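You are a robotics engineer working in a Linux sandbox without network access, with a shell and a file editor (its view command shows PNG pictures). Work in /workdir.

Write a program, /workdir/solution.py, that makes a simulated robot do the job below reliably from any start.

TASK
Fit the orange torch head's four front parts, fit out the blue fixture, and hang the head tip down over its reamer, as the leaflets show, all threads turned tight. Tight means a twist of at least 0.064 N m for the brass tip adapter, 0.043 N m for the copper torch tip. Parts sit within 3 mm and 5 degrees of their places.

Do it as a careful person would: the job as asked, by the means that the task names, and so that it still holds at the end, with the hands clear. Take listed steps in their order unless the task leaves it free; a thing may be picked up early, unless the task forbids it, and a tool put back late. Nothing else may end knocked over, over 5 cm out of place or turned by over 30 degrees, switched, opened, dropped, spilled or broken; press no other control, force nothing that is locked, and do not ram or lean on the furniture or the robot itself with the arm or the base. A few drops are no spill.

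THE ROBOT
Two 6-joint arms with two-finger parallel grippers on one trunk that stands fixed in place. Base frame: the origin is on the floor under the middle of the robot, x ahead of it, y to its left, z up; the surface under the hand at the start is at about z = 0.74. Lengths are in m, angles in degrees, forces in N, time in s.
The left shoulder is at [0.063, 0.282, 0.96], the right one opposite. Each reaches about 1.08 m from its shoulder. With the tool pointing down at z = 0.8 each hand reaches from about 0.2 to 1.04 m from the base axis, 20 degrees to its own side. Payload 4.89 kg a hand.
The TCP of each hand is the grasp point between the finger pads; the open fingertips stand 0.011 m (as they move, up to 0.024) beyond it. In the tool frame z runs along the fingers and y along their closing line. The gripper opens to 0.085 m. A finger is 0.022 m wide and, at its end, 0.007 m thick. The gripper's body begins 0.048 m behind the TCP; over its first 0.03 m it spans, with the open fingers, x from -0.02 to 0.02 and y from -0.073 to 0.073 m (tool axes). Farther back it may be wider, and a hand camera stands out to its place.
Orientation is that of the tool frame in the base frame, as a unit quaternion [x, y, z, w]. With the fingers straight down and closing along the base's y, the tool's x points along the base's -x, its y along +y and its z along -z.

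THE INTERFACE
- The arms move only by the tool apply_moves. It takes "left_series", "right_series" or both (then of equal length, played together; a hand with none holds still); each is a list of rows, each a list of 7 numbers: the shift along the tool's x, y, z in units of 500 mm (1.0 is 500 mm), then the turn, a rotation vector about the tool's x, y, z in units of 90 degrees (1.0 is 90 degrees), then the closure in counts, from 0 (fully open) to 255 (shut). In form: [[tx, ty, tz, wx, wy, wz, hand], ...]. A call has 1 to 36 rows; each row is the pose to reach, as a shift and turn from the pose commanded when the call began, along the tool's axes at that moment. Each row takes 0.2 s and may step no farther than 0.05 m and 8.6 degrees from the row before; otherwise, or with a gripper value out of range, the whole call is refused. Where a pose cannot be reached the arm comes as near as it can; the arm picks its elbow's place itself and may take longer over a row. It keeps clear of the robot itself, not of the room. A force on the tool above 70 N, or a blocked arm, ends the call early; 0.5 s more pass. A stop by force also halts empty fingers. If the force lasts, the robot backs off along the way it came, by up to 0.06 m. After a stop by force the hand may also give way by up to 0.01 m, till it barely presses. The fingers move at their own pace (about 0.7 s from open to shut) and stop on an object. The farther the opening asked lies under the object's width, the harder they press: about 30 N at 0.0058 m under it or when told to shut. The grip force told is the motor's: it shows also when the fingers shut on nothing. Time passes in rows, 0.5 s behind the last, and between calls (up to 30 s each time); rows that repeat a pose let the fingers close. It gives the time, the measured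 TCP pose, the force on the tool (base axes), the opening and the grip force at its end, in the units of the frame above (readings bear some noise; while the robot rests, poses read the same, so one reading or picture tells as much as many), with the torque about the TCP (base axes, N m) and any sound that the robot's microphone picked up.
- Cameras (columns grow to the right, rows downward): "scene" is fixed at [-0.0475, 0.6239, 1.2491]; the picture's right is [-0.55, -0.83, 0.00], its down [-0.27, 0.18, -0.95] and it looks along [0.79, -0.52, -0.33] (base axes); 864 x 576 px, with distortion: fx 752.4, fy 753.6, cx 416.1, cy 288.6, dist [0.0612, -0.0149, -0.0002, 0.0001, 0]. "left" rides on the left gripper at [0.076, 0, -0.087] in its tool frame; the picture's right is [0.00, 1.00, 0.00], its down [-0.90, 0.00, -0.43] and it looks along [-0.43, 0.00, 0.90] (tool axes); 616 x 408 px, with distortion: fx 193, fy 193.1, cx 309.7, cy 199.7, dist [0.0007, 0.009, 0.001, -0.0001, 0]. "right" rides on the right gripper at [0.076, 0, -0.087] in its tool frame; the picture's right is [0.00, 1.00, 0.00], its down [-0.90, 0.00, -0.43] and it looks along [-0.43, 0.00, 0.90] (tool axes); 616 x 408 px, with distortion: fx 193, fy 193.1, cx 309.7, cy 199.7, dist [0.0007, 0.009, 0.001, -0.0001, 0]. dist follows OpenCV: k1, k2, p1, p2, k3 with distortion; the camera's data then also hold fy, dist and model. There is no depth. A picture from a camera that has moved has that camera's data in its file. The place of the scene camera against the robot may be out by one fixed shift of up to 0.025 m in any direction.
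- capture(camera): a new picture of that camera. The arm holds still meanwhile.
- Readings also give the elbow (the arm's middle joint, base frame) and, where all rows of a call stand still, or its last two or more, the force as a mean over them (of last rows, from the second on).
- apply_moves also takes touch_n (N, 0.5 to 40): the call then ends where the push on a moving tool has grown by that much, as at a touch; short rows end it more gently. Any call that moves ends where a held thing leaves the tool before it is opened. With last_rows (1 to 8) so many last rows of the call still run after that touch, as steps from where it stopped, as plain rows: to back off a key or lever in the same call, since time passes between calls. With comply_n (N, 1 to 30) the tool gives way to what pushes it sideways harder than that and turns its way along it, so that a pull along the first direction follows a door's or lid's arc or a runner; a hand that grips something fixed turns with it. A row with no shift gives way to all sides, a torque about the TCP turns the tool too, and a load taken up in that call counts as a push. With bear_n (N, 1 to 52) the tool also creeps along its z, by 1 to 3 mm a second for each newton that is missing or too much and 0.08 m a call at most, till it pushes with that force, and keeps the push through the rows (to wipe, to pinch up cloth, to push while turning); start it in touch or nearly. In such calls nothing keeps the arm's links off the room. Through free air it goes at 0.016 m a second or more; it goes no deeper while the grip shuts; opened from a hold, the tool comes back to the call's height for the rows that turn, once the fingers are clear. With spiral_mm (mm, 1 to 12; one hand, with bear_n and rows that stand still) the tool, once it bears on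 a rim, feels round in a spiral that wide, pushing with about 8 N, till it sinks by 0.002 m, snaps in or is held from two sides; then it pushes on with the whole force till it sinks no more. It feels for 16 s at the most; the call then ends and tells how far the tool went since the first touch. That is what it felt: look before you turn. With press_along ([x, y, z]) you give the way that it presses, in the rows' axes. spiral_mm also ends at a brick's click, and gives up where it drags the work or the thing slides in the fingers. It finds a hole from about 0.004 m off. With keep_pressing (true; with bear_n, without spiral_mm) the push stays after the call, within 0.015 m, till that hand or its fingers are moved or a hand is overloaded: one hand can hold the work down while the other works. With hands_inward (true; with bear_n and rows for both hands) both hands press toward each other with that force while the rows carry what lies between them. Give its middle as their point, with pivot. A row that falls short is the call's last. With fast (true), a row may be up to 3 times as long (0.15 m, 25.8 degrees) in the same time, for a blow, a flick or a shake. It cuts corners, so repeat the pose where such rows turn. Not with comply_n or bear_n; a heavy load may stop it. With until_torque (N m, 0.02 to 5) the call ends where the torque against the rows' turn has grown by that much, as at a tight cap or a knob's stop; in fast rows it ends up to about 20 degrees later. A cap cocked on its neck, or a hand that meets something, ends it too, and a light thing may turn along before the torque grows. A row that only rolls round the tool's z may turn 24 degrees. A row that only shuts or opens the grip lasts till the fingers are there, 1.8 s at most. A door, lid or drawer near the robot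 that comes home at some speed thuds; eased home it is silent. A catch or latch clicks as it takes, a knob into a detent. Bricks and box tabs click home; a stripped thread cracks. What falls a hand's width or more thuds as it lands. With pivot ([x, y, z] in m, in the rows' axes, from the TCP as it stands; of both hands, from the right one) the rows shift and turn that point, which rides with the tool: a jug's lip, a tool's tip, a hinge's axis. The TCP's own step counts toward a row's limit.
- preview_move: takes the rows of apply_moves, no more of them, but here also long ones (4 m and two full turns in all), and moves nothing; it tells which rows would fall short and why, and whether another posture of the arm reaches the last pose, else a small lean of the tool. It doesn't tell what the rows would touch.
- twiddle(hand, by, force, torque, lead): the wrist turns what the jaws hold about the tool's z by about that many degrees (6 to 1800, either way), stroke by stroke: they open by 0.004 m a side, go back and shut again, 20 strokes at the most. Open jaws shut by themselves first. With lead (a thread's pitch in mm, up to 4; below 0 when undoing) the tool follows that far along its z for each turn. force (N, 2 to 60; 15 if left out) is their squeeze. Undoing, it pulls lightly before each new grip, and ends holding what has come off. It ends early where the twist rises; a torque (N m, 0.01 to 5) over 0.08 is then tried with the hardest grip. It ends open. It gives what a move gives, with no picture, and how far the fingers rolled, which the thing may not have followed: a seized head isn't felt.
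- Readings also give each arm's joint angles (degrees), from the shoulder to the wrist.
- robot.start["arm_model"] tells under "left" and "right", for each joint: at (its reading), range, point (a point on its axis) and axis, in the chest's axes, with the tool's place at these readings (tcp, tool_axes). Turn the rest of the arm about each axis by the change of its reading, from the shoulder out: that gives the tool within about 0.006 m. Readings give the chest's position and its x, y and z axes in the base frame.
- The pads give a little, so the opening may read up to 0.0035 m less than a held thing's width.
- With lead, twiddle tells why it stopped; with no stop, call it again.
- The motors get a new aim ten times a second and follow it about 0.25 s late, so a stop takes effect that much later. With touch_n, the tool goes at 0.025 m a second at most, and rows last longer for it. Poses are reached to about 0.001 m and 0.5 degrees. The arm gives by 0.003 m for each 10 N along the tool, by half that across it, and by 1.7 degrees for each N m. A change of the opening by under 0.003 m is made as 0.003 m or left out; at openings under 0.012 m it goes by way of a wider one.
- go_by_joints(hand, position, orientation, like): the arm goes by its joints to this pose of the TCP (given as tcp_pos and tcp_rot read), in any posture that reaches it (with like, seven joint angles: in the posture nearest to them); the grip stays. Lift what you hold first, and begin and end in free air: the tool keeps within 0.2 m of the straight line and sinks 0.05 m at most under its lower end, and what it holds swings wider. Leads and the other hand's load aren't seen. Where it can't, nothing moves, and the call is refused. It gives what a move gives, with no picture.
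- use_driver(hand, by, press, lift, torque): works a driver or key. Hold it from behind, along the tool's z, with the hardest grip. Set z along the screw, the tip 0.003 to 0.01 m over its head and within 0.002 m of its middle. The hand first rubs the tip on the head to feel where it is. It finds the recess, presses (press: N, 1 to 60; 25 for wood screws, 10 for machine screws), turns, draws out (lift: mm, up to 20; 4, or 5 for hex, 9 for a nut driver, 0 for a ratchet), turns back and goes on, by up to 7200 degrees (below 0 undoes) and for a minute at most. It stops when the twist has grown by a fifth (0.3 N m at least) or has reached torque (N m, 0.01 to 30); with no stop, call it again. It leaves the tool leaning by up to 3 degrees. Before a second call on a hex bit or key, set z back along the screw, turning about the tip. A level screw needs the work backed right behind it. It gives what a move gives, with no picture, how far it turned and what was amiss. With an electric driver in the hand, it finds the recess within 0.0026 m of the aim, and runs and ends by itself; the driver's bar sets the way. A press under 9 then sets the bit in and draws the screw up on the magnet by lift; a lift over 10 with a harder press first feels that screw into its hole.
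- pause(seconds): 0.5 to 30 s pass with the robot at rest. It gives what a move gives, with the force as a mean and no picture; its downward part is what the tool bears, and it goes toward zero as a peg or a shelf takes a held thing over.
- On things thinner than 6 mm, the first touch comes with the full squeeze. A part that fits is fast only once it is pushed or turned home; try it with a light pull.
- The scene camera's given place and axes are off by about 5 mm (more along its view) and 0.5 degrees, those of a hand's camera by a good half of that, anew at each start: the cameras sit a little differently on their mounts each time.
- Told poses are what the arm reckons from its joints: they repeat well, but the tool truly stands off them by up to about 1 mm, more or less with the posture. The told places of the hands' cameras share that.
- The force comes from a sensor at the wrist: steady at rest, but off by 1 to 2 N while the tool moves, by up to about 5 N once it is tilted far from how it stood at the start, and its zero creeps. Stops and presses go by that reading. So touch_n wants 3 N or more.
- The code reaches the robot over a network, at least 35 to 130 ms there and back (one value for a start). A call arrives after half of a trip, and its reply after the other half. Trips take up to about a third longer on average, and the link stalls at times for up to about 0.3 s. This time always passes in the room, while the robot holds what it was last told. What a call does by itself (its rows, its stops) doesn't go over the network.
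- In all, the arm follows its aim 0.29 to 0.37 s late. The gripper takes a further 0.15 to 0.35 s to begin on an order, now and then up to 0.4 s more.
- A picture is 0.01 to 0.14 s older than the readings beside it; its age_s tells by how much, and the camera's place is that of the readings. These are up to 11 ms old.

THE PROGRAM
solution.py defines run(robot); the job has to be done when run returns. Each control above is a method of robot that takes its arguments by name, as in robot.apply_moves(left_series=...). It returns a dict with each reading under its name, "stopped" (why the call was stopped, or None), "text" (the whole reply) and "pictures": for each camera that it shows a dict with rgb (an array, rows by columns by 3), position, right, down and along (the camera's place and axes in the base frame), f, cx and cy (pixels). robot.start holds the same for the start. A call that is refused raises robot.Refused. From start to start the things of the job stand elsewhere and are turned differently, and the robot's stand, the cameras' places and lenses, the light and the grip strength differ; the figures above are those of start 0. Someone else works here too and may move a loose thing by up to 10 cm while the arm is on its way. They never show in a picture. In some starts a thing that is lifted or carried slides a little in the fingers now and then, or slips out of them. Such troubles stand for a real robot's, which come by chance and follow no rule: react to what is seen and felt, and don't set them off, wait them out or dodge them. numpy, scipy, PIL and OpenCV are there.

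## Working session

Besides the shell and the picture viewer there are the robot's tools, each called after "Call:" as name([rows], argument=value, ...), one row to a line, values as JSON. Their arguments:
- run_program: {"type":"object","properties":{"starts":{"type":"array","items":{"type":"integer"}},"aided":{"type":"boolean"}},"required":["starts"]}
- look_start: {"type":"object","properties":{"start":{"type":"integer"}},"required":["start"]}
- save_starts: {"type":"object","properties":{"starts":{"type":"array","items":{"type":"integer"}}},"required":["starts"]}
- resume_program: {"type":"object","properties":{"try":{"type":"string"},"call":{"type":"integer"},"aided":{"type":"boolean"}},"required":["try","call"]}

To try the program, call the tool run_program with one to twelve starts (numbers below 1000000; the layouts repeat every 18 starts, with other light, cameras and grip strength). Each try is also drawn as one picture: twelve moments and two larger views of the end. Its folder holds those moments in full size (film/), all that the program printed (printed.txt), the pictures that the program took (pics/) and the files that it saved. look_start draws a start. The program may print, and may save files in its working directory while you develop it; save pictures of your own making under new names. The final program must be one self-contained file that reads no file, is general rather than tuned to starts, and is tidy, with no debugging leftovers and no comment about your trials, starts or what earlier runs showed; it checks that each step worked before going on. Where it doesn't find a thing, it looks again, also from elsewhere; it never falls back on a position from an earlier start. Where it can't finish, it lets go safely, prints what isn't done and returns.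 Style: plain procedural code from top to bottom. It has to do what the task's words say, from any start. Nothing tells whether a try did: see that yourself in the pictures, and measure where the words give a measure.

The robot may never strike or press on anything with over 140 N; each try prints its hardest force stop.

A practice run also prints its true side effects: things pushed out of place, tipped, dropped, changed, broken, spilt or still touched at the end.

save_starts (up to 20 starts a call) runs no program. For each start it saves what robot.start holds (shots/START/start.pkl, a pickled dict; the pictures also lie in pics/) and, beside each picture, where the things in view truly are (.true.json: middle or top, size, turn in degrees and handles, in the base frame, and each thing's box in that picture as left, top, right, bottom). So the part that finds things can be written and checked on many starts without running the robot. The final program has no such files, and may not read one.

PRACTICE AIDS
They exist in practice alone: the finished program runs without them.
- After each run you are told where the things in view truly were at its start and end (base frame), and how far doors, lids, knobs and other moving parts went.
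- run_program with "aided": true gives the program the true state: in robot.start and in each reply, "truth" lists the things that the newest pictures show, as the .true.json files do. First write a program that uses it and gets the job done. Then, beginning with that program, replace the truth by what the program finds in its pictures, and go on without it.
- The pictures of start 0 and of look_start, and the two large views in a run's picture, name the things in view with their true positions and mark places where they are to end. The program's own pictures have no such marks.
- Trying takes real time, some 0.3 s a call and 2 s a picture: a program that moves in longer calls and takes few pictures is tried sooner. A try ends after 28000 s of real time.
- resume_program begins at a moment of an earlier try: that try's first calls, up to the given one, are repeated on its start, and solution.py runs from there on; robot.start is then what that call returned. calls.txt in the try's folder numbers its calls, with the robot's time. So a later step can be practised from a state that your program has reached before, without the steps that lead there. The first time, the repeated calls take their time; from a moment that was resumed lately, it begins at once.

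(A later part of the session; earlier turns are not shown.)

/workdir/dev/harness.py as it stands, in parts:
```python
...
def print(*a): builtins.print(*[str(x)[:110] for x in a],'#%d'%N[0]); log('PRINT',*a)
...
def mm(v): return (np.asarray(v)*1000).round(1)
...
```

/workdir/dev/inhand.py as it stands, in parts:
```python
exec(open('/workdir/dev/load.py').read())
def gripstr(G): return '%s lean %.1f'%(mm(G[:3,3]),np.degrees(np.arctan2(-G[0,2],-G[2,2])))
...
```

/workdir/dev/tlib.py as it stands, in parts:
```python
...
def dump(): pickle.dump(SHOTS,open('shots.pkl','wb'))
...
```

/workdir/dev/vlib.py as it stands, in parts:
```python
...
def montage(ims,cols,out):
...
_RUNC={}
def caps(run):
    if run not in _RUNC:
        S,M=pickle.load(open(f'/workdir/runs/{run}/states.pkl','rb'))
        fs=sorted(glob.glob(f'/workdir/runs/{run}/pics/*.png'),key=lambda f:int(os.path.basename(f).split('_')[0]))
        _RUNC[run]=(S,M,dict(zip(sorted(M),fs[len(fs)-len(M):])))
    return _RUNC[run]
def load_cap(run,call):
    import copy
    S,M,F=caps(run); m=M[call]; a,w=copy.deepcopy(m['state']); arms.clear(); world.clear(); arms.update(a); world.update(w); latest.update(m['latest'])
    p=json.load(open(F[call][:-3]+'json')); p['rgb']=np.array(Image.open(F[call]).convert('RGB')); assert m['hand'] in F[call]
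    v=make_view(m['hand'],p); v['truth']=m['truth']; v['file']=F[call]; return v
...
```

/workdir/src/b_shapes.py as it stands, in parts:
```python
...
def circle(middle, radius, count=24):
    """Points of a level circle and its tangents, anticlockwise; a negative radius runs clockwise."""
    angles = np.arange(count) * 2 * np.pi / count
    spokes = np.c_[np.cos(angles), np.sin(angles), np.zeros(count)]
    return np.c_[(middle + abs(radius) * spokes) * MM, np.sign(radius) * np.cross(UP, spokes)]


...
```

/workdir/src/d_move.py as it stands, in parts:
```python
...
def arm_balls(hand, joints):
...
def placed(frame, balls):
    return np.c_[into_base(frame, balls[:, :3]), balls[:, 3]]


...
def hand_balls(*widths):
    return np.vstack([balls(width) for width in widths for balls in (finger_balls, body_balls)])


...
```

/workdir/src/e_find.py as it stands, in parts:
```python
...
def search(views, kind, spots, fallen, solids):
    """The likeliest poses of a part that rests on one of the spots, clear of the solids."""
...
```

```bash
cd /workdir && cat src/h_*.py
```

```text
# ---------------------------------------------------------------- handling

def lose(part, place):
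    part.update(frame=None, last=place, seated=False, fast=False)


def holds(hand):
    return latest[hand + "_width"] > 0.003


def held_frame(hand):
    return tool_pose(hand) @ arms[hand]["load"]["grip"]


def lower_end(kind, frame):
    return into_base(frame, UP * length_of(kind) * (frame[2, 2] < 0))


def touching(robot, hand, way, push):
    """Follow a way till the tool meets something; tells whether it did."""
    stopped = follow(robot, hand, way, touch_n=push)["stopped"]
    if stopped and "as was asked" not in stopped:
        raise Trouble(stopped)
    return bool(stopped)


def lower(robot, hand, distance, push):
    """Go slowly straight down; tells whether the tool met something."""
    legs = max(1, int(np.ceil(distance / 0.028)))
    return any(touching(robot, hand, straight(tool_pose(hand), shifted(tool_pose(hand), -UP * distance / legs), 0.0008), push)
               for _ in range(legs))


def centre(robot, hand, point, spot):
    """Bring a point that rides on the tool over a spot, keeping its height."""
    for gain in (0.9, 0.6, 0.6):
        miss = (spot - into_base(tool_pose(hand), point)) * [1, 1, 0]
        if np.linalg.norm(miss) < 0.0005 or touching(robot, hand, [shifted(tool_pose(hand), gain * miss)], 8):
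            break


def close_in(robot, hand, tool):
    """Bring the open fingers along their own line to a grasp."""
    ahead = backed(tool, max(0, -into_frame(tool, tool_pose(hand)[:3, 3])[2] - 0.02))
    pass_along(robot, hand, straight(tool_pose(hand), ahead, 0.01))
    centre(robot, hand, np.zeros(3), ahead[:3, 3])
    touching(robot, hand, straight(ahead, tool, 0.004), 6)
    if math.dist(tool_pose(hand)[:3, 3], tool[:3, 3]) > 0.003:
        pass_along(robot, hand, straight(tool_pose(hand), backed(ahead, 0.02), 0.02))
        raise Trouble("the fingers met something")


def aim_at(view, part):
    """The pose of a part that is about to be taken, as the picture shows it, and the tool's pose for taking it."""
    kind, tool = part["kind"], part["frame"] @ inverse(part["grip"])
    eye, points = camera_of(view)[:3, 3], into_base(part["frame"], skin_of(kind)[0])
    hiding = [solid for solid in fixture_solids(world["fixture"])[:2] if blocked(eye, points, [solid]).mean() > 0.2]
    frame, score = resting_fit([unexplained(view, part_solids(part) + hiding)], kind, part["frame"], 0.0025)
    confirmed = part["last"] is not None and math.dist(part["last"], middle_of(kind, frame)) < 0.005
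    if score < (0.5 if confirmed else 0.8) * PASSABLE.get(kind, 0.3):
        lose(part, middle_of(kind, frame))
        raise Trouble("it is no longer where it was")
    if kind == "spatter cup" or lying(frame):
        return frame, frame @ inverse(part["grip"])
    tool = shifted(tool, (frame - part["frame"])[:3, 3])
    if kind in THREADS and part["purpose"] == "seat":
        on_flats = spun(tool, wrapped(angle_about(-UP, tool[:3, 0], frame[:3, 0]), 60))
        widths = part["width"], part["width"] + part["room"]
        if awkwardness(part["hand"], part, frame, inverse(on_flats) @ frame, widths, LIFT) < part["cost"] + 1:
            return frame, on_flats
    return frame, tool


def squeezed(kind, grip):
    """A part's pose in the tool's frame once the pads have centred and squared it."""
    axis = grip[:3, 2] if abs(grip[1, 2]) > 0.5 else unit(grip[:3, 2] * [1, 0, 1])
    return pose(middle_of(kind, grip) * [1, 0, 1] - axis * length_of(kind) / 2,
                Rotation.from_rotvec(np.cross(grip[:3, 2], axis)).as_matrix() @ grip[:3, :3])


def fit_in_hand(view, part, slide, across, along, tilt):
    """Fit a held part, taking it to have slid so far; it may be off so much across and along its axis, and tilted between the pads."""
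    kind, tool, frame = part["kind"], tool_pose(part["hand"]), held_frame(part["hand"])
    axis = frame[:3, 2]
    aside = unit(np.cross(tool[:3, 1], axis)) if abs(part["grip"][1, 2]) < 0.5 else unit(np.cross(tool[:3, 2], axis))
    pivot = pose(frame[:3, 3] + axis * into_frame(frame, tool[:3, 3])[2], np.c_[aside, np.cross(axis, aside), axis])
    return fit_part([view], kind, shifted(frame, slide * axis), [across, 0.0004, along, 0.004, tilt, 0.3 * (kind in THREADS)], pivot=pivot)


def check_grip(view, part):
    """See how a part sits in the fingers: as before, slid along its axis, or shifted and tilted."""
    kind, hand = part["kind"], part["hand"]
    if not holds(hand):
        raise Trouble("it has left the fingers")
    count = 1 + int(length_of(kind) / 0.035)
    slides = 0.007 * np.arange(-count, count + 1)
    guesses = [(0.2, 0, 0.0003, 0.0008, 0.006), *[(0.15, slide, 0.0003, 0.003, 0.015) for slide in slides],
               *[(0, slide, 0.003, 0.003, 0.12) for slide in slides]]
    before, rated = held_frame(hand), []
    for bonus, *guess in guesses:
        frame, share = fit_in_hand(view, part, *guess)
        change = 3 * math.dist(frame[:3, 3], before[:3, 3]) + 0.008 * angle_between(frame[:3, 2], before[:3, 2])
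        rated.append((bonus + share + likeness([view], kind, frame)[0] - change, frame))
    _, frame = max(rated, key=lambda one: one[0])
    part["grip"] = inverse(tool_pose(hand)) @ (head_spun_right([view], frame) if kind in HEAVY else frame)


def let_go(robot, part):
    hand = part["hand"]
    part["frame"], arms[hand]["load"] = held_frame(hand), None
    set_opening(robot, hand, part["width"] + LEEWAY)
    shift_by(robot, hand, -tool_pose(hand)[:3, 2] * standoff(part["kind"], part["grip"]), 0.012)


def set_down(robot, part):
    """Put a held part on a free spot of the table, upright if that can be done."""
    hand, spots = part["hand"], free_spots(part)
    goals = (table_goal(part, part, standing, spots) for standing in (True, False))
    goal = next((goal for goal in goals if goal is not None), None)
    if goal is None:
        raise Trouble("there is no free spot for it")
    travel(robot, hand, hover_over(goal, part, part["grip"], False))
    check_grip(look(robot, hand), part)
    tool = spun(goal, np.degrees(difference(goal, held_frame(hand))[5])) @ inverse(part["grip"])
    touching(robot, hand, straight(tool_pose(hand), shifted(tool, UP * 0.005), 0.003, 3), 5)
    if not (lower(robot, hand, 0.012, 3) or lower(robot, hand, 0.012, 3)):
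        raise Trouble("it did not meet the table")
    let_go(robot, part)
    part["frame"] = shifted(goal, (part["frame"] - goal)[:3, 3] * [1, 1, 0])


def part_of_kind(kind):
    return next(part for part in world["parts"] if part["kind"] == kind)


def seat_in_view(view, part):
    """Where the picture shows the middle of a held part's seat."""
    held = solids_of(part["kind"], held_frame(part["hand"]))
    if part["kind"] not in GUIDES:
        frame, _ = fit_fixture(part["hand"], [view], world["fixture"], (3, 2, 1.5, 1.5), held + part_solids(), calibrate=False)
        return into_base(frame, part["seat"])
    guide = part_of_kind(GUIDES[part["kind"]])
    top = UP * length_of(guide["kind"])
    frame, _ = fit_part([view], guide["kind"], guide["frame"], [0.0015, 0.0015, 0.0002, 0.006, 0.006, 0.3 * (guide["kind"] in THREADS)],
                        held + obstacles(guide), pose(into_base(guide["frame"], top)))
    return np.r_[into_base(frame, top)[:2], seat_of(part)[2, 3]]


def feel_in(robot, part, seat, tries):
    """Lower a held part onto its seat; where it lands on the rim, lift it and try right beside. Tells whether it went on."""
    kind, hand = part["kind"], part["hand"]
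    end, aim = into_frame(seat @ inverse(part["grip"]), lower_end(kind, seat)), lower_end(kind, seat)
    pass_along(robot, hand, straight(tool_pose(hand), shifted(seat, UP * (part["depth"] + 0.005)) @ inverse(part["grip"]), 0.008, 3))
    pattern = level_grid(np.arange(-6, 6.1, 0.25), np.arange(-6, 6.1, 0.25), 0).reshape(-1, 3)
    pattern = pattern[np.argsort(np.linalg.norm(pattern, axis=1))] * part["step"]
    spots, ledge = aim + pattern, part["depth"]
    for _ in range(tries):
        centre(robot, hand, end, spots[0])
        lower(robot, hand, into_base(tool_pose(hand), end)[2] - aim[2] + 0.005, part["push"])
        reached = into_base(tool_pose(hand), end)
        if reached[2] - aim[2] < part["home"]:
            return True
        if reached[2] - aim[2] < ledge - 0.004:
            spots, ledge = reached + pattern, reached[2] - aim[2]
        for tried, apart in ((spots[0], 0.5), (reached, 0.9)):
            spots = spots[np.linalg.norm((spots - tried)[:, :2], axis=1) > apart * part["step"]]
        shift_by(robot, hand, UP * 0.004)
    return False


def pick_up(robot, part, grasp):
    part.update(grasp)
    kind, hand = part["kind"], part["hand"]
    before = backed(part["frame"] @ inverse(part["grip"]), standoff(kind, part["grip"]))
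    travel(robot, hand, before, part["width"] + part["room"])
    view = look(robot, hand)
    check_neighbours(view, part)
    frame, tool = aim_at(view, part)
    lose(part, middle_of(kind, frame))
    close_in(robot, hand, tool)
    set_opening(robot, hand, 0)
    if abs(latest[hand + "_width"] - part["width"]) > 0.0045:
        set_opening(robot, hand, part["width"] + part["room"])
        pass_along(robot, hand, straight(tool_pose(hand), before, 0.02))
        raise Trouble("the fingers did not close on it")
    arms[hand]["load"] = part
    part["grip"] = squeezed(kind, inverse(tool_pose(hand)) @ frame)
    part["grip"] = taken = inverse(tool_pose(hand)) @ fit_in_hand(look(robot, hand), part, 0, 0.001, 0.0003, 0.006)[0]
    shift_by(robot, hand, UP * LIFT, 0.007)
    if kind in HEAVY:
        check_grip(look(robot, hand), part)
        if math.dist(part["grip"][:3, 3], taken[:3, 3]) > 0.02 and not lying(frame):
            feel_in(robot, dict(world["steps"][0], hand=hand, grip=part["grip"]), frame, 24)
            let_go(robot, part)
            raise Trouble("it slid in the fingers")


def put_on_seat(robot, part):
    kind, hand = part["kind"], part["hand"]
    seat = seat_goal(part, part)
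    if seat is None:
        raise Trouble("the hand cannot get to its seat")
    travel(robot, hand, hover_over(seat, part, part["grip"], True))
    part["yaw"] = angle_about(UP, -EX, tool_pose(hand)[:3, 0] * [1, 1, 0])
    world["clicked"] = False
    for tries in (6, 10, 24):
        view = look(robot, hand)
        check_grip(view, part)
        spin = np.degrees(difference(seat, held_frame(hand))[5])
        seat = pose(seat_in_view(view, part), spun(seat, spin - wrapped(spin, PERIODS.get(kind, 1e-6)))[:3, :3])
        if (kind in THREADS and tilt_of(part["grip"]) < 176) or best_goal(part, part, [seat], part["depth"]) is None:
            raise Trouble("it sits askew in the fingers")
        if feel_in(robot, part, seat, tries):
            break
        shift_by(robot, hand, UP * (hover_over(seat, part, part["grip"], True) - tool_pose(hand))[2, 3], 0.008)
    else:
        raise Trouble("it would not go onto its seat")
    part["seated"] = True
    if kind in THREADS:
        note(robot.twiddle(hand=hand, by=300, force=20, torque=THREADS[kind], lead=PITCH))
    let_go(robot, part)


def seen_on_seat(view, part):
    """Tell whether a picture shows a part on its seat, and if so note where exactly."""
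    kind = part["kind"]
    frame, share = fit_part([view], kind, part["frame"], [0.001, 0.001, 0.0005, 0.01, 0.01, 0.3 * (kind in THREADS)], obstacles(part))
    seen = share > 0.38 and likeness([view], kind, frame)[0] > 0.8 * PASSABLE.get(kind, 0.3)
    if seen:
        part["frame"] = frame
    return seen


def check_seat(robot, part):
    """Look, if need be from several sides, whether a part sits on its seat."""
    middle = middle_of(part["kind"], part["frame"])
    if not (seen_on_seat(look(robot, part["hand"]), part)
            or any(seen_on_seat(view, part) for view in look_round(robot, middle, 0.13 + 0.5 * length_of(part["kind"])))):
        lose(part, middle)
        raise Trouble("it is not on its seat")


def above(part, height, width):
    """The tool's pose with the fingertips at a height on a seated part's axis."""
    return pose(into_base(part["frame"], UP * height) + UP * fingertip(width), tool_axes(part["yaw"]))


def screw_tight(robot, part):
    """Turn a seated part till a fresh grip meets the full twist at once."""
    kind, hand = part["kind"], part["hand"]
    tool = above(part, GRIPS[kind][1] * MM - 0.008, part["width"])
    travel(robot, hand, backed(tool, 0.05), part["width"] + LEEWAY)
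    close_in(robot, hand, tool)
    for _ in range(5):
        reply = note(robot.twiddle(hand=hand, by=900, force=20, torque=THREADS[kind], lead=PITCH))
        tight = "torque asked" in (reply["stopped"] or "") and reply["fingers rolled"] < 60
        if tight:
            break
    set_opening(robot, hand, part["width"] + LEEWAY)
    shift_by(robot, hand, UP * 0.05, 0.012)
    if not tight:
        raise Trouble("its thread did not come tight")


def press_home(robot, part):
    """Push a seated part down with the fingertips till it clicks."""
    kind, hand = part["kind"], part["hand"]
    tool = above(part, length_of(kind), CLICKS[kind])
    travel(robot, hand, backed(tool, 0.016), CLICKS[kind])
    centre(robot, hand, UP * fingertip(CLICKS[kind]), tool[:3, 3])
    if lower(robot, hand, 0.028, 4):
        for push in (22, 32):
            if not world["clicked"]:
                follow(robot, hand, [tool_pose(hand)] * 10, bear_n=push)
    proud = tool_pose(hand)[2, 3] - fingertip(CLICKS[kind]) - length_of(kind) - seat_of(part)[2, 3]
    away = shifted(tool_pose(hand), UP * 0.055)
    if follow(robot, hand, straight(tool_pose(hand), away, 0.012))["stopped"]:
        pass_along(robot, hand, straight(tool_pose(hand), away, 0.012))
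    if abs(proud) > (0.004 if world["clicked"] else 0.002):
        raise Trouble("it did not click home")


def neighbours(part):
    """The loose parts near enough to a part to be in the hand's way, the nearest first."""
    hull = into_base(part["frame"], hull_of(part["kind"])[:, :3])
    loose = [one for one in world["parts"] if one is not part and one["frame"] is not None and not one["seated"]]
    apart = [min(distance_to(solid, hull).min() for solid in solids_of(one["kind"], one["frame"])) for one in loose]
    return [loose[k] for k in np.argsort(apart) if apart[k] < 0.07]


def fetch(robot, part):
    """Bring a part to its seat, or to where it is easier to take; if it is hemmed in, move a neighbour away."""
    for one in world["parts"]:
        if one["frame"] is None and (one is part or one["last"] is not None):
            find_again(robot, one)
    for one in [part] + neighbours(part):
        grasp = choose_grasp(one, one is part)
        if grasp is not None:
            pick_up(robot, one, grasp)
            (put_on_seat if grasp["purpose"] == "seat" else set_down)(robot, one)
            return
    lose(part, middle_of(part["kind"], part["frame"]))
    raise Trouble("no hand can take hold of it")


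def fit(robot, part):
    """Do what is still to be done for one part."""
    if not part["seated"]:
        fetch(robot, part)
    if part["seated"]:
        if part["kind"] in THREADS or part["kind"] in CLICKS:
            travel(robot, part["hand"], above(part, length_of(part["kind"]) + HOVER, part["width"]))
            check_seat(robot, part)
            (screw_tight if part["kind"] in THREADS else press_home)(robot, part)
        part["frame"][2, 3] = min(part["frame"][2, 3], seat_of(part)[2, 3])
        check_seat(robot, part)
        part["fast"] = True


def free_hands(robot):
    """After trouble: set down what is still held, and note where something has been dropped."""
    for hand in HANDS:
        part = arms[hand]["load"]
        if part is not None:
            note(robot.pause(seconds=1.0))
            if holds(hand):
                shift_by(robot, hand, UP * (part["depth"] + 0.02), 0.008)
                set_down(robot, part)
                continue
            frame, seat, arms[hand]["load"] = held_frame(hand), seat_of(part)[:3, 3], None
            lose(part, middle_of(part["kind"], frame))
            if math.dist(frame[:2, 3], seat[:2]) < 0.006:
                part.update(frame=pose(seat + UP * part["home"] / 2, frame[:3, :3]), seated=True)


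def put_straight_down(robot):
    """Leave what a hand still holds on whatever is below it."""
    for hand in HANDS:
        if arms[hand]["load"] is not None:
            lower(robot, hand, tool_pose(hand)[2, 3] - TABLE, 4)
            let_go(robot, arms[hand]["load"])


def park_both(robot):
    for hand in HANDS:
        park(robot, hand)


def keep_trying(robot, part):
    for _ in range(10):
        try:
            free_hands(robot)
            fit(robot, part)
        except Lost:
            raise
        except (Trouble, robot.Refused) as trouble:
            print("%s: %s" % (part["kind"], trouble))
        if part["fast"]:
            return
    raise Trouble("the %s could not be fitted" % part["kind"])


# ---------------------------------------------------------------- the job

def prepare(robot):
    latest.update(robot.start)
    learn_arms(robot.start)
    for hand in HANDS:
        arms[hand]["parked"] = parked_solids(hand)
    steps = [{"kind": kind, "seat": np.array(seat) * MM, "depth": depth * MM, "home": home * MM, "step": step * MM, "push": push,
              "frame": None, "last": None, "yaw": 0, "seated": False, "fast": False} for kind, seat, depth, home, step, push in JOB]
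    world.update(steps=steps, parts=steps[:-1], leaflets=[], clicked=False)


def do_steps(robot):
    for part in world["steps"]:
        if part["kind"] == "torch":
            part["frame"] = world["steps"][0]["frame"]
            world["parts"] = world["steps"][5:]
        if part["kind"] == "head" and part["frame"] is not None and math.dist(part["frame"][:3, 3], seat_of(part)[:3, 3]) < 0.004:
            part.update(seated=True, fast=True)
        if not part["fast"]:
            keep_trying(robot, part)


def run(robot):
    prepare(robot)
    try:
        survey(robot)
        do_steps(robot)
    except (Trouble, robot.Refused) as trouble:
        print("Stopped:", trouble)
    for clear in (free_hands, put_straight_down, park_both):
        try:
            clear(robot)
        except (Trouble, robot.Refused) as trouble:
            print("While clearing the hands:", trouble)
    left = [part["kind"] for part in world["steps"] if not part["fast"]]
    print("Not done: " + ", ".join(left) if left else "All done.")
```

```bash
cd /workdir && cat dev/harness.py dev/load.py dev/ed.py; ls dev runs/019_start0
```

```text
# ======== DEV HARNESS ========
import pickle, copy, time, builtins, traceback, glob
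np.set_printoptions(suppress=True, linewidth=200, precision=4)
LOG=open('log.txt','w'); T0=time.time()
def log(*a): builtins.print(*a,file=LOG,flush=True)
def print(*a): builtins.print(*[str(x)[:110] for x in a],'#%d'%N[0]); log('PRINT',*a)
N=[0]; STATES={}; META={}; TRUTH=[]
KIND={'reamer':'reamer','head rest':'rest','small oil flask':'flask','yellow spatter cup':'spatter cup','silver reserve nozzle':'reserve','orange torch head':'head','brass spray cup':'spray cup','brass tip adapter':'adapter','white gas diffuser':'diffuser','copper torch tip':'tip','copper torch nozzle':'nozzle'}
class Proxy:
    def __init__(s,r): s.r=r; s.start=r.start; s.Refused=r.Refused
    def __getattr__(s,name):
        def call(**k):
            try: r=getattr(s.r,name)(**k)
            except s.Refused as e: log('   REFUSED',name,e); raise
            N[0]+=1
            if name=='capture':
                h=k['camera']; TRUTH[:]=r.get('truth') or []
                META[N[0]]={'hand':h,'latest':{a:b for a,b in latest.items() if a not in('pictures','arm_model','truth')},'truth':list(TRUTH),'state':copy.deepcopy((arms,world))}
                log('   #%d capture %s'%(N[0],h)); return r
            h=k.get('hand') or ('right' if 'right_series' in k else 'left')
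            ex=[l for l in r['text'].split('\n') if not l.startswith(('left_','right_','chest','time_s','left joints','right joints'))]
            ex=' | '.join(l.replace('the force on the tool changed by as much as was asked','TOUCH').split('; the commanded pose')[0][:200] for l in ex)
            o={a:b for a,b in k.items() if not a.endswith('series') and a!='hand'}
            log('   #%d t%.0f %s%s %s n%d %s F%s w%.1f g%.0f %s'%(N[0],r['time_s'],'' if name=='apply_moves' else name,o or '',h[0],len(k.get(h+'_series',[])),r[h+'_tcp_pos'],r[h+'_contact_force'],r[h+'_width']*1000,r[h+'_grasp_force'],ex))
            return r
        return call
def mm(v): return (np.asarray(v)*1000).round(1)
def where(kind,F):
    if F is None: return 'None'
    c=middle_of('head' if kind=='torch' else kind,F); s='%s tilt %.1f az %.0f'%(mm(c),tilt_of(F),np.degrees(np.arctan2(F[1,2],F[0,2])))
    ts=[t for t in TRUTH if KIND.get(t['name'])==kind.replace('torch','head')]
    if ts:
        t=min(ts,key=lambda t:np.linalg.norm(t['centre']-c)); s+=' ERR %s true tilt %s'%(mm(c-t['centre']),t['tilt'])
    return s
def save(): pickle.dump((STATES,META),open('states.pkl','wb'))
def wrap(name,before=None,after=None):
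    f=globals()[name]
    def g(*a,**k):
        if before: before(*a,**k)
        t=time.process_time(); r=f(*a,**k)
        if after: after(r,*a,**k)
        if name in('sightings','choose_grasp','find_way','table_goal') and time.process_time()-t>10: log('  SLOW',name,round(time.process_time()-t))
        return r
    globals()[name]=g
def mark(robot,part):
    STATES[N[0]]=copy.deepcopy((arms,world,{a:b for a,b in latest.items() if a not in('pictures','truth')})); save(); log('MARK',part['kind'],N[0],'real %d'%(time.time()-T0))
LAST={}
def gripstr(G): return '%s lean %.1f side %.1f'%(mm(G[:3,3]),np.degrees(np.arctan2(-G[0,2],-G[2,2])),np.degrees(np.arcsin(np.clip(G[1,2],-1,1))))
wrap('fit',mark)
wrap('fit_part',None,lambda r,*a,**k:LAST.setdefault('fits',[]).append(r))
wrap('resting_fit',None,lambda r,v,kind,F,slack=0:slack==0.0025 and log('  pregrasp',kind,'like %.2f'%r[1],'moved',mm(r[0][:3,3]-F[:3,3]),where(kind,r[0])))
wrap('fit_fixture',None,lambda r,h,v,F,*a,**k:log('  fixture',h,len(v),'share %.2f'%r[1],mm(r[0][:3,3]),'yaw %.2f'%np.degrees(r[0][1,0]),mm(difference(np.eye(4),arms[h]['correction'])) if k.get('calibrate',True) else ''))
wrap('sightings',None,lambda r,v,p,*a,**k:log('  sight',p['kind'],len(v),'; '.join('%.2f %s'%(s,where(p['kind'],F).split(' ERR')[0]) for F,s in r[:2])))
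wrap('inspect',None,lambda r,rb,p,f:log('  inspected',p['kind'],r,where(p['kind'],p['frame'])))
wrap('choose_grasp',None,lambda r,p,f:log('  NOGRASP',p['kind']) if r is None else log('  grasp',p['kind'],r['purpose'],r['hand'],'cost %.1f room %s'%(r['cost'],r['room']),gripstr(r['grip'])))
wrap('check_grip',lambda v,p:LAST.update(g=p['grip'],fits=[]),lambda r,v,p:log('  inhand',p['kind'],gripstr(LAST['g']),'->',gripstr(p['grip']),'shares %.2f %.2f'%(LAST['fits'][0][1],max(f[1] for f in LAST['fits'][1:])),where(p['kind'],held_frame(p['hand']))))
wrap('seat_in_view',None,lambda r,v,p:log('  seat',p['kind'],mm(r-seat_of(p)[:3,3]),'share %.2f'%LAST['fits'][-1][1]))
wrap('feel_in',lambda rb,p,s,n:LAST.update(seat=s,part=p),lambda r,rb,p,s,n:LAST.pop('seat'))
wrap('lower',None,lambda r,rb,h,*a:'seat' in LAST and arms[h]['load'] and log('  peck',LAST['part']['kind'],mm(lower_end(LAST['part']['kind'],held_frame(h))-lower_end(LAST['part']['kind'],LAST['seat']))))
wrap('check_seat',None,lambda r,rb,p:log('  seated',p['kind'],'share %.2f'%LAST['fits'][-1][1],mm(p['frame'][:3,3]-seat_of(p)[:3,3]),where(p['kind'],p['frame'])))
wrap('check_neighbours',lambda v,p:LAST.update(n=[q['frame'] is None for q in world['parts']]),lambda r,v,p:[log('  GONE',q['kind']) for q,w in zip(world['parts'],LAST['n']) if q['frame'] is None and not w])
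real_run=run
def run(robot):
    global prepare,survey
    if RESUME:
        a,w,l=pickle.load(open('/workdir/runs/%s/states.pkl'%RESUME[0],'rb'))[0][RESUME[1]]
        arms.update(a); world.update(w); latest.update(l); N[0]=RESUME[1]
        for p,(kind,seat,depth,home,step,push) in zip(world['steps'],JOB): p.update(push=push,seat=np.array(seat)*MM,depth=depth*MM,home=home*MM,step=step*MM)
        prepare=survey=lambda r:None
    try: real_run(Proxy(robot))
    except Exception: log(traceback.format_exc()); builtins.print(traceback.format_exc()[-600:])
    finally: save(); log('END real %d'%(time.time()-T0))
import glob
for f in sorted(glob.glob('/workdir/src/*.py')): exec(compile(open(f).read(),f,'exec'))
exec(open('/workdir/dev/vlib.py').read())
import glob
def sub(path, old, new, n=1):
    if len(path)==1: path=glob.glob('/workdir/src/%s_*.py'%path)[0]
    s=open(path).read(); assert s.count(old)==n,(path,old,s.count(old)); open(path,'w').write(s.replace(old,new))
def put(path, name, new):
    """replace top-level function `name`"""
    import re
    if len(path)==1: path=glob.glob('/workdir/src/%s_*.py'%path)[0]
    s=open(path).read(); m=re.search(r'^def %s\(.*?(?=^\S|\Z)'%name,s,re.S|re.M); assert m,name
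    m2=re.search(r'^\S',s[m.start()+4:].split('\n',1)[1],re.M); first=s.index('\n',m.start())+1
    end=first+m2.start() if m2 else len(s)
    new=new.strip('\n')
    open(path,'w').write((s[:m.start()]+(new+'\n\n\n' if new else '')+s[end:]).rstrip('\n')+'\n')
dev:
brief.py
corr0.pkl
corr1.pkl
ed.py
fitfix.py
harness.py
inhand.py
layouts.py
load.py
mont.py
p1.py
p2.py
p3.py
p4.py
p5.py
p6.py
p7.py
plib.py
show.py
surv.py
tlib.py
vlib.py
x1.py
x2.py

runs/019_start0:
calls.txt
film
film.png
log.txt
pics
prev.pkl
printed.txt
solution.py
states.pkl
```

```bash
cd /workdir && cat dev/vlib.py; cat > /tmp/pv.py <<'E'
exec(open('/workdir/dev/load.py').read())
import pickle,collections,re
C=collections.Counter()
ALL=[]
for d in sorted(glob.glob('/workdir/runs/019_*')):
    P=pickle.load(open(d+'/prev.pkl','rb'))
    for h,T,j,t in P:
        C[re.sub(r'[-\d.]+','#',t)[:200]]+=1
for k,v in C.most_common(12): print(v,k)
E
python3 /tmp/pv.py
```

```text
import pickle,sys,time,glob,json
from PIL import Image, ImageDraw
np.set_printoptions(suppress=True,linewidth=200,precision=4)
def load_start(s):
    d=pickle.load(open(f'/workdir/shots/{s}/start.pkl','rb')); latest.update(d); learn_arms(d); return d
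def load_views(run):
    V=[]
    for p in pickle.load(open(f'/workdir/runs/{run}/shots.pkl','rb')):
        if p['hand']!='scene':
            h=p['hand']; latest[h+'_width']=p['width']; latest[h+'_tcp_pos']=p['tool'][:3,3]; latest[h+'_tcp_rot']=Rotation.from_matrix(p['tool'][:3,:3]).as_quat()
        v=make_view(p['hand'],p); v['tag']=p['tag']; v['truth']=p['truth']; v['tool']=p.get('tool'); V.append(v)
    return V
def plane_pic(v,origin,ex,ey,xr,yr,ppm,gain=1.0,grid=10):
    xs=np.arange(xr[0],xr[1],1/ppm); ys=np.arange(yr[1],yr[0],-1/ppm)
    P=np.array(origin)+(xs[None,:,None]*ex+ys[:,None,None]*ey)*MM
    px=project(v,P).astype(np.float32)
    im=cv2.remap(v['smooth'],px,None,cv2.INTER_CUBIC)
    im=Image.fromarray(np.clip(im*gain,0,255).astype(np.uint8)); d=ImageDraw.Draw(im)
    for x in range(int(np.ceil(xr[0]/grid))*grid,int(xr[1]),grid):
        u=(x-xr[0])*ppm; d.line([(u,0),(u,5)],fill=(0,255,0)); d.text((u-6,6),str(x),fill=(255,255,0))
        for y in range(int(np.ceil(yr[0]/grid))*grid,int(yr[1]),grid):
            w=(yr[1]-y)*ppm; d.point([(u,w),(u+1,w),(u-1,w),(u,w+1),(u,w-1)],fill=(0,255,0))
    for y in range(int(np.ceil(yr[0]/grid))*grid,int(yr[1]),grid):
        w=(yr[1]-y)*ppm; d.text((1,w-5),str(y),fill=(255,255,0))
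    return im
def montage(ims,cols,out):
    rows=[ims[i:i+cols] for i in range(0,len(ims),cols)]
    m=Image.new('RGB',(max(sum(i.width for i in r) for r in rows),sum(max(i.height for i in r) for r in rows)))
    y=0
    for r in rows:
        x=0
        for i in r: m.paste(i,(x,y)); x+=i.width
        y+=max(i.height for i in r)
    m.save(out); print(m.size)
KIND={'reamer':'reamer','head rest':'rest','small oil flask':'flask','yellow spatter cup':'spatter cup','silver reserve nozzle':'reserve','orange torch head':'head','brass spray cup':'spray cup','brass tip adapter':'adapter','white gas diffuser':'diffuser','copper torch tip':'tip','copper torch nozzle':'nozzle'}
def overlay(v,kind,F,size=300,gain=1.3,pad=10,label=None,dots=True):
    px,n=edge_pixels(v,F,visible_outline(v,kind,F,()))
    al=project(v,into_base(F,rims_of(kind)[:,:3])); al=al[al[:,0]>-500]
    if len(al)==0: al=np.array([[0,0],[616,408.]])
    al=np.clip(al,0,[616,408]); c=(al.min(0)+al.max(0))/2; half=(al.max(0)-al.min(0)).max()/2+pad; s=size/(2*half)
    M=np.array([[s,0,-s*(c[0]-half)],[0,s,-s*(c[1]-half)]])
    im=cv2.warpAffine(np.clip(v['smooth']*gain,0,255).astype(np.uint8),M,(size,size),flags=cv2.INTER_CUBIC)
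    for u in (px@M[:,:2].T+M[:,2])[:9999*dots]: cv2.circle(im,tuple(np.round(u).astype(int).tolist()),int(size>250),(0,255,0),-1)
    im=Image.fromarray(im)
    if label: ImageDraw.Draw(im).text((3,3),label,fill=(255,255,0))
    return im
def truth_frame(t):
    k=KIND[t['name']]
    R=turn(UP,t['yaw']+(90 if k=='spatter cup' else 0))
    return pose(np.array(t['centre'])-R[:,2]*length_of(k)/2,R)
def true_holder(s):
    return np.array(HOLDERS[s%18])
RUNS={s:('012' if s in(8,14) else '013')+'_start%d'%s for s in (2,4,5,7,8,11,12,13,14,15)}
import os
RUNS2={102:'014_start2',104:'014_start4',112:'014_start12'}
def load_survey(s):
    RUNS={**globals()['RUNS'],**RUNS2}
    d,T=pickle.load(open(f'/workdir/runs/{RUNS[s]}/start.pkl','rb')); latest.update(d); learn_arms(d)
    V0=[make_view(h,d['pictures'][h]) for h in HANDS]; V=load_views(RUNS[s])
    c=f'/workdir/runs/{RUNS[s]}/cal.pkl'
    if not os.path.exists(c):
        F=find_fixture(V0); fx={}
        for h in HANDS: fx[h],sh=fit_fixture(h,[v for v in V if v['hand']==h],F,(8,8,6,5,4,3,2,1.5,1.5,1.5))
        pickle.dump((fx,{h:arms[h]['correction'] for h in HANDS}),open(c,'wb'))
    fx,co=pickle.load(open(c,'rb'))
    for h in HANDS: arms[h]['correction']=co[h]; arms[h]['fixture']=fx[h]
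    world.clear(); world['fixture']=fx['left']
    return V0,V,list(T.values())
_RUNC={}
def caps(run):
    if run not in _RUNC:
        S,M=pickle.load(open(f'/workdir/runs/{run}/states.pkl','rb'))
        fs=sorted(glob.glob(f'/workdir/runs/{run}/pics/*.png'),key=lambda f:int(os.path.basename(f).split('_')[0]))
        _RUNC[run]=(S,M,dict(zip(sorted(M),fs[len(fs)-len(M):])))
    return _RUNC[run]
def load_cap(run,call):
    import copy
    S,M,F=caps(run); m=M[call]; a,w=copy.deepcopy(m['state']); arms.clear(); world.clear(); arms.update(a); world.update(w); latest.update(m['latest'])
    p=json.load(open(F[call][:-3]+'json')); p['rgb']=np.array(Image.open(F[call]).convert('RGB')); assert m['hand'] in F[call]
    v=make_view(m['hand'],p); v['truth']=m['truth']; v['file']=F[call]; return v
def load_mark(run,call):
    import copy
    a,w,l=copy.deepcopy(caps(run)[0][call]); arms.clear(); world.clear(); arms.update(a); world.update(w); latest.update(l)
def calls_before(run,word):
    out=[]; last=None
    for l in open(f'/workdir/runs/{run}/log.txt'):
        if 'capture' in l: last=int(l.split()[0][1:])
        elif l.strip().startswith(word): out.append(last)
    return out
def true_of(v,kind,near):
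    ts=[t for t in v['truth'] if KIND.get(t['name'])==kind.replace('torch','head')]
    return min(ts,key=lambda t:np.linalg.norm(t['centre']-near)) if ts else None
def mm(v): return (np.asarray(v)*1000).round(1)
874 every row is in reach
40 right hand would fall short: row # (row #: joint # at its end (# is at the shoulder); short by # m and # degrees; another posture of the arm reaches the last pose)
37 left hand would fall short: row # (row #: joint # at its end (# is at the shoulder); short by # m and # degrees; another posture of the arm reaches the last pose)
19 right hand would fall short: row # (row #: the arm would meet the robot's body; short by # m and # degrees; another posture of the arm reaches the last pose)
16 left hand would fall short: row # (row #: the arm would meet the robot's body; short by # m and # degrees; no clear posture reaches the last pose from here; it does with the tool turned by [#, #, #] d
16 right hand would fall short: row # (row #: the arm would meet the robot's body; short by # m and # degrees; no clear posture reaches the last pose from here; it does with the tool turned by [#, #, #] 
15 left hand would fall short: row # (row #: the arm would meet the robot's body; short by # m and # degrees; another posture of the arm reaches the last pose)
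10 left hand would fall short: row # (row #: the arm would meet the robot's body; short by # m and # degrees; no clear posture reaches the last pose from here)
8 right hand would fall short: row # (row #: the arm would meet the robot's body; short by # m and # degrees; no clear posture reaches the last pose from here)
3 left hand would fall short: row # (row #: the arm can't take that pose from this posture; short by # m and # degrees; another posture of the arm reaches the last pose)
1 left hand would fall short: row # (row #: joint # at its end (# is at the shoulder); short by # m and # degrees; no clear posture reaches the last pose from here; it does with the tool turned by [#, #
1 left hand would fall short: row # (row #: joint # at its end (# is at the shoulder); short by # m and # degrees; no clear posture reaches the last pose from here)
```

```bash
cd /workdir && cat > /tmp/pv.py <<'E'
exec(open('/workdir/dev/load.py').read())
import pickle,collections,re
import matplotlib
E
python3 /tmp/pv.py 2>&1 | tail -1; cat > /tmp/pv.py <<'E'
exec(open('/workdir/dev/load.py').read())
import pickle,collections,re
ALL=[]
for d in sorted(glob.glob('/workdir/runs/019_*')):
    run=os.path.basename(d); S,M,F=caps(run); load_cap(run,sorted(M)[-1]); _RUNC.clear()
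    P=pickle.load(open(d+'/prev.pkl','rb'))
    for h,T,j,t in P:
        c='ok' if 'every row' in t else 'body' if 'body' in t else 'other'
        m=re.search(r'short by ([\d.]+) m and ([\d.]+)',t)
        ALL.append((h,T,j,c,arm_balls(h,j),placed(T,hand_balls(.04)),m and (float(m[1]),float(m[2])),t))
pickle.dump(ALL,open('/tmp/pv.pkl','wb'))
rows=[]
for h,T,j,c,A,H,sh,t in ALL:
    if c=='other': continue
    b=np.vstack([A[-16:],H]); d=np.linalg.norm(b[:,:2],axis=1)-b[:,3]; k=d.argmin()
    rows.append((d[k],c,h[0],mm(b[k]),k,sh,j.round()))
rows.sort(key=lambda r:-r[0])
print([ (lo,sum(r[1]=='body' for r in rows if lo<=r[0]*1000<lo+10),sum(r[1]=='ok' for r in rows if lo<=r[0]*1000<lo+10)) for lo in range(80,240,10)])
for r in rows:
    if r[1]=='body' and r[0]>0.11: print('%.3f'%r[0],*r[1:])
E
python3 /tmp/pv.py
```

```text
ModuleNotFoundError: No module named 'matplotlib'
[(80, 6, 21), (90, 7, 26), (100, 1, 16), (110, 9, 43), (120, 8, 32), (130, 7, 46), (140, 9, 50), (150, 9, 60), (160, 6, 57), (170, 9, 64), (180, 3, 78), (190, 2, 58), (200, 1, 79), (210, 4, 67), (220, 2, 101), (230, 1, 76)]
0.237 body l [130.1 201.  957.5   2. ] 44 (0.118, 24.0) [-27. -16. 148.  57.  65.   7.]
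0.227 body r [225.7 -65.8 939.3   8. ] 123 (0.175, 37.0) [ 15.  52. 135. -60.  23.  21.]
0.227 body r [ 146.1 -231.7  831.7   47. ] 11 (0.007, 3.0) [  25.   57.  151.  242.  155. -126.]
0.220 body r [260.9 -39.  942.6  44. ] 170 (0.069, 26.0) [  42.   28.  112.   19.  166. -150.]
0.219 body l [265.7  -3.1 684.4  47. ] 11 (0.046, 7.0) [ 48.  72. 100. 246. 165.  15.]
0.214 body l [ 205.4  160.5 1145.6   47. ] 11 (0.004, 1.0) [ 34.  -4. 131. 138. 161.  79.]
0.212 body l [152.7 150.3 959.1   2. ] 58 (0.126, 29.0) [-19.   6. 146.  54.  60.  -4.]
0.201 body r [ 158.1 -126.9  819.4    2. ] 51 (0.009, 2.0) [ 10.  38. 127.  76.  64.   1.]
0.199 body r [ 157.7 -184.8  837.9   44. ] 170 (0.198, 51.0) [ 32.  72. 134. -58. 139.  -4.]
0.193 body r [ 162.4 -108.   803.6    2. ] 51 (0.015, 2.0) [ 17.  22. 131.  94.  65.  14.]
0.187 body l [115.  200.5 867.9  44. ] 170 (0.164, 53.0) [ 35.  69. 141. -46. 149. -12.]
0.185 body l [ 226.    50.7 1121.8   47. ] 11 (0.053, 19.0) [  46.   12.  116.  166.  164. -130.]
0.184 body l [188.4 -36.1 880.2   8. ] 153 (0.292, 49.0) [ 36.  57. 129. 267.  34.  -7.]
0.180 body l [128.5 183.2 821.1  44. ] 170 (0.282, 53.0) [ 40.  75. 132. -57. 106.  -2.]
0.179 body l [183.6 131.1 791.7  47. ] 11 (0.052, 17.0) [  42.   56.  132.  245.  133. -156.]
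0.177 body l [154.2  91.  961.    2. ] 65 (0.187, 47.0) [ -10.  -29.  152.   68.   35. -149.]
0.176 body r [154.8 -87.8 797.8   2. ] 65 (0.004, 1.0) [  4.  46. 131.  73.  39. -12.]
0.176 body l [204.2  89.2 787.4  47. ] 11 (0.03, 9.0) [  45.   56.  125.  238.  155. -150.]
0.175 body l [202.8 -82.9 772.2  44. ] 170 (0.17, 23.0) [ 58.  78.  86. 261. 140.  -6.]
0.174 body l [182.  -12.7 829.2   8. ] 108 (0.179, 32.0) [ 41.  57. 142. 259.  65. 166.]
0.172 body r [  -7.  -219.3  952.8   47. ] 8 (0.159, 68.0) [ 88.  25. 152.  71. 160.  16.]
0.170 body r [ 144.1 -162.9 1061.3   47. ] 10 (0.017, 3.0) [ 42.   2. 144. 122. 102. -26.]
0.169 body r [166.4 139.4 825.8  48. ] 0 (0.171, 19.0) [ 79.  81.  62. 245. 158. -11.]
0.169 body l [ 143.8  161.2 1041.5   47. ] 13 (0.045, 10.0) [ 43.  -2. 149. 125. 101. 155.]
0.169 body r [184.2 114.3 829.3  48. ] 0 (0.203, 20.0) [ 76.  79.  69. 232. 135.   4.]
0.169 body l [155.  145.6 858.8  44. ] 170 (0.197, 60.0) [ 40.  25. 149.  94. 150. 171.]
0.164 body l [203.   56.7 746.2  47. ] 11 (0.106, 13.0) [ 48.  62. 118. 252.  76.  -5.]
0.161 body r [207.5 -20.1 775.   47. ] 11 (0.069, 8.0) [ 51.  58. 115. 248.  83.  -2.]
0.160 body r [201.9  26.4 812.7  44. ] 170 (0.005, 2.0) [ 54.  46. 108.  40. 163.  23.]
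0.157 body r [198.3 -49.3 800.6  47. ] 11 (0.027, 8.0) [  50.   55.  119.  213.  150. -132.]
0.157 body r [  96.3 -176.7 1108.4   44. ] 167 (0.225, 42.0) [ 54.   4. 156. 242. 115.   3.]
0.156 body r [ 151.9 -130.8 1019.1   44. ] 170 (0.112, 17.0) [ 43.  20. 155. 199. 140.  60.]
0.156 body r [  22.4 -198.8 1179.    44. ] 170 (0.141, 41.0) [ 57. -29. 156. 178. 162.  38.]
0.156 body l [172.8 100.3 896.1  44. ] 170 (0.197, 30.0) [ 44.  56. 142. 236. 148.  47.]
0.155 body l [154.9 -28.1 787.5   2. ] 93 (0.024, 3.0) [45. 49. 89. 65. 69.  6.]
0.153 body r [ 139.4 -143.9  977.4   47. ] 14 (0.187, 49.0) [  46.   28.  153.  209.   99. -165.]
0.152 body r [137.8 -80.4 884.4   8. ] 123 (0.025, 2.0) [ 44.   3. 144. 137.  91.  -5.]
0.149 body l [157.2 112.3 955.3  44. ] 170 (0.006, 1.0) [ 46.  48. 139. 254. 116.  11.]
0.148 body l [169.5  90.9 892.   44. ] 166 (0.298, 39.0) [ 46.  56. 146. 266.  78.  -6.]
0.148 body r [ 154.1 -114.3  947.5   44. ] 170 (0.222, 67.0) [  47.   49.  141.  252.  117. -167.]
0.147 body l [ 105.   159.3 1040.2   44. ] 170 (0.153, 20.0) [ 48.  27. 154. 240. 118.  16.]
0.145 body r [184.9 -39.2 849.2  44. ] 170 (0.094, 15.0) [ 51.  65. 115. 269. 130.   0.]
0.144 body r [150.9 -21.1 998.4   8. ] 138 (0.111, 24.0) [ 36.  27. 153. 254.  55. 171.]
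0.143 body r [175.9 -71.9 783.8  47. ] 11 (0.066, 8.0) [ 50.  56. 125. 255. 100.   3.]
0.143 body l [145.  117.3 811.7  44. ] 170 (0.017, 6.0) [ 46.  37. 138.  69. 141.  12.]
0.142 body l [153.2 110.3 761.4  47. ] 11 (0.352, 49.0) [ 49.  61. 130. 269.  70.  -4.]
0.137 body l [139.1   3.5 795.    2. ] 93 (0.035, 3.0) [ 46.  26. 113.  98.  74.  17.]
0.136 body l [ 43.6 174.5 861.2  44. ] 166 (0.315, 99.0) [  75.   68.  155.  262.  142. -136.]
0.135 body r [  66.5 -165.8 1125.6   44. ] 170 (0.195, 91.0) [  53.   -6.  156.  198.  135. -148.]
0.133 body r [175.6  23.8 822.7  44. ] 166 (0.468, 70.0) [ 52.  68. 117. 268.  43.  -5.]
0.133 body l [  68.1  162.9 1237.3   44. ] 170 (0.178, 83.0) [  54.  -32.  145.  147.  128. -138.]
0.133 body r [ 109.2 -138.7  934.8   44. ] 170 (0.185, 38.0) [ 48.  54. 145. 268. 152.  19.]
0.132 body l [100.5 147.6 727.8  47. ] 11 (0.33, 60.0) [ 52.  70. 134. -58. 104.  -2.]
0.130 body r [ 100.6 -145.1  862.7   47. ] 11 (0.153, 53.0) [ 53.  43. 145. -55. 165. -26.]
0.128 body r [144.7 -99.4 957.3  47. ] 11 (0.207, 48.0) [ 51.  32. 135. 103. 142. 159.]
0.124 body l [ 112.9  124.5 1121.4   44. ] 170 (0.122, 51.0) [  51.   12.  143.  232.  135. -171.]
0.124 body l [136.1  98.5 965.9  44. ] 170 (0.029, 7.0) [ 51.   9. 150. 120. 125. -36.]
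0.123 body r [ 109.8  -72.2 1080.7    8. ] 138 (0.184, 57.0) [  61.  -19.  156.  196.  113. -167.]
0.121 body r [  -4.1 -164.9 1137.1   44. ] 170 (0.163, 44.0) [ 69. -34. 141.  64. 156. 135.]
0.121 body r [137.9 -95.1 895.2  47. ] 13 (0.292, 37.0) [ 53.  46. 137. 237.  68. -16.]
0.120 body r [ 132.7 -101.6  898.    47. ] 10 (0.224, 33.0) [ 53.  39. 137. 259.  87.  -0.]
0.119 body l [ 128.1  106.2 1024.4   47. ] 13 (0.052, 9.0) [ 53.   8. 142. 120. 108. -28.]
0.119 body l [126.3  13.3 931.9   8. ] 135 (0.313, 57.0) [ 29.  45. 154. 255.  26. -32.]
0.119 body l [149.7 -20.1 934.1  32. ] 171 (0.045, 3.0) [ 53.  27. 109. 101.  76.  18.]
0.117 body r [  94.8 -130.5 1036.2   44. ] 167 (0.15, 40.0) [  59.   16.  156.  227.  108. -168.]
0.117 body r [124.9   8.8 878.7   8. ] 106 (0.372, 66.0) [ 34.  55. 142. 251.  22. -34.]
0.117 body r [  94.9  -81.3 1076.3    8. ] 138 (0.183, 56.0) [  62.  -28.  154.  175.  112. -162.]
0.113 body l [134.6  81.1 790.7  44. ] 170 (0.045, 12.0) [ 53.  41. 136.  90. 132.  -2.]
0.113 body l [  92.2 -126.5  810.6   44. ] 170 (0.21, 24.0) [ 72.  74.  84. 253. 100.  -1.]
0.112 body l [  60.7  147.2 1054.7   47. ] 15 (0.212, 79.0) [  60.   20.  154.  233.  135. -157.]
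```

```bash
cd /workdir && cat > /tmp/pv2.py <<'E'
exec(open('/workdir/dev/load.py').read())
ALL=pickle.load(open('/tmp/pv.pkl','rb'))
ims=[]
for z0 in (.7,.78,.86,.94,1.02,1.1,1.18,1.26):
    im=np.zeros((400,300,3),np.uint8)
    for h,T,j,c,A,H,sh,t in ALL:
        if c!='ok': continue
        m=np.zeros((400,300),np.uint8)
        for x,y,z,r in np.vstack([A[-16:],H]):
            dz=max(0,abs(z-z0)-.04)
            if dz<r: cv2.circle(m,(int(50+x*666),int(200-y*666)),int(666*np.sqrt(r*r-dz*dz))+1,1,-1)
        im=cv2.add(im,np.dstack([m*50]*3))
    for x in (0,.1,.2): cv2.line(im,(int(50+x*666),0),(int(50+x*666),400),(255,0,0),1)
    for y in (-.2,-.1,0,.1,.2): cv2.line(im,(0,int(200-y*666)),(300,int(200-y*666)),(255,0,0),1)
    im=Image.fromarray(im); ImageDraw.Draw(im).text((3,190),str(z0),fill=(255,255,0)); ims.append(im)
montage(ims,4,'/workdir/v/a.png')
E
python3 /tmp/pv2.py
```

```text
(1200, 800)
```

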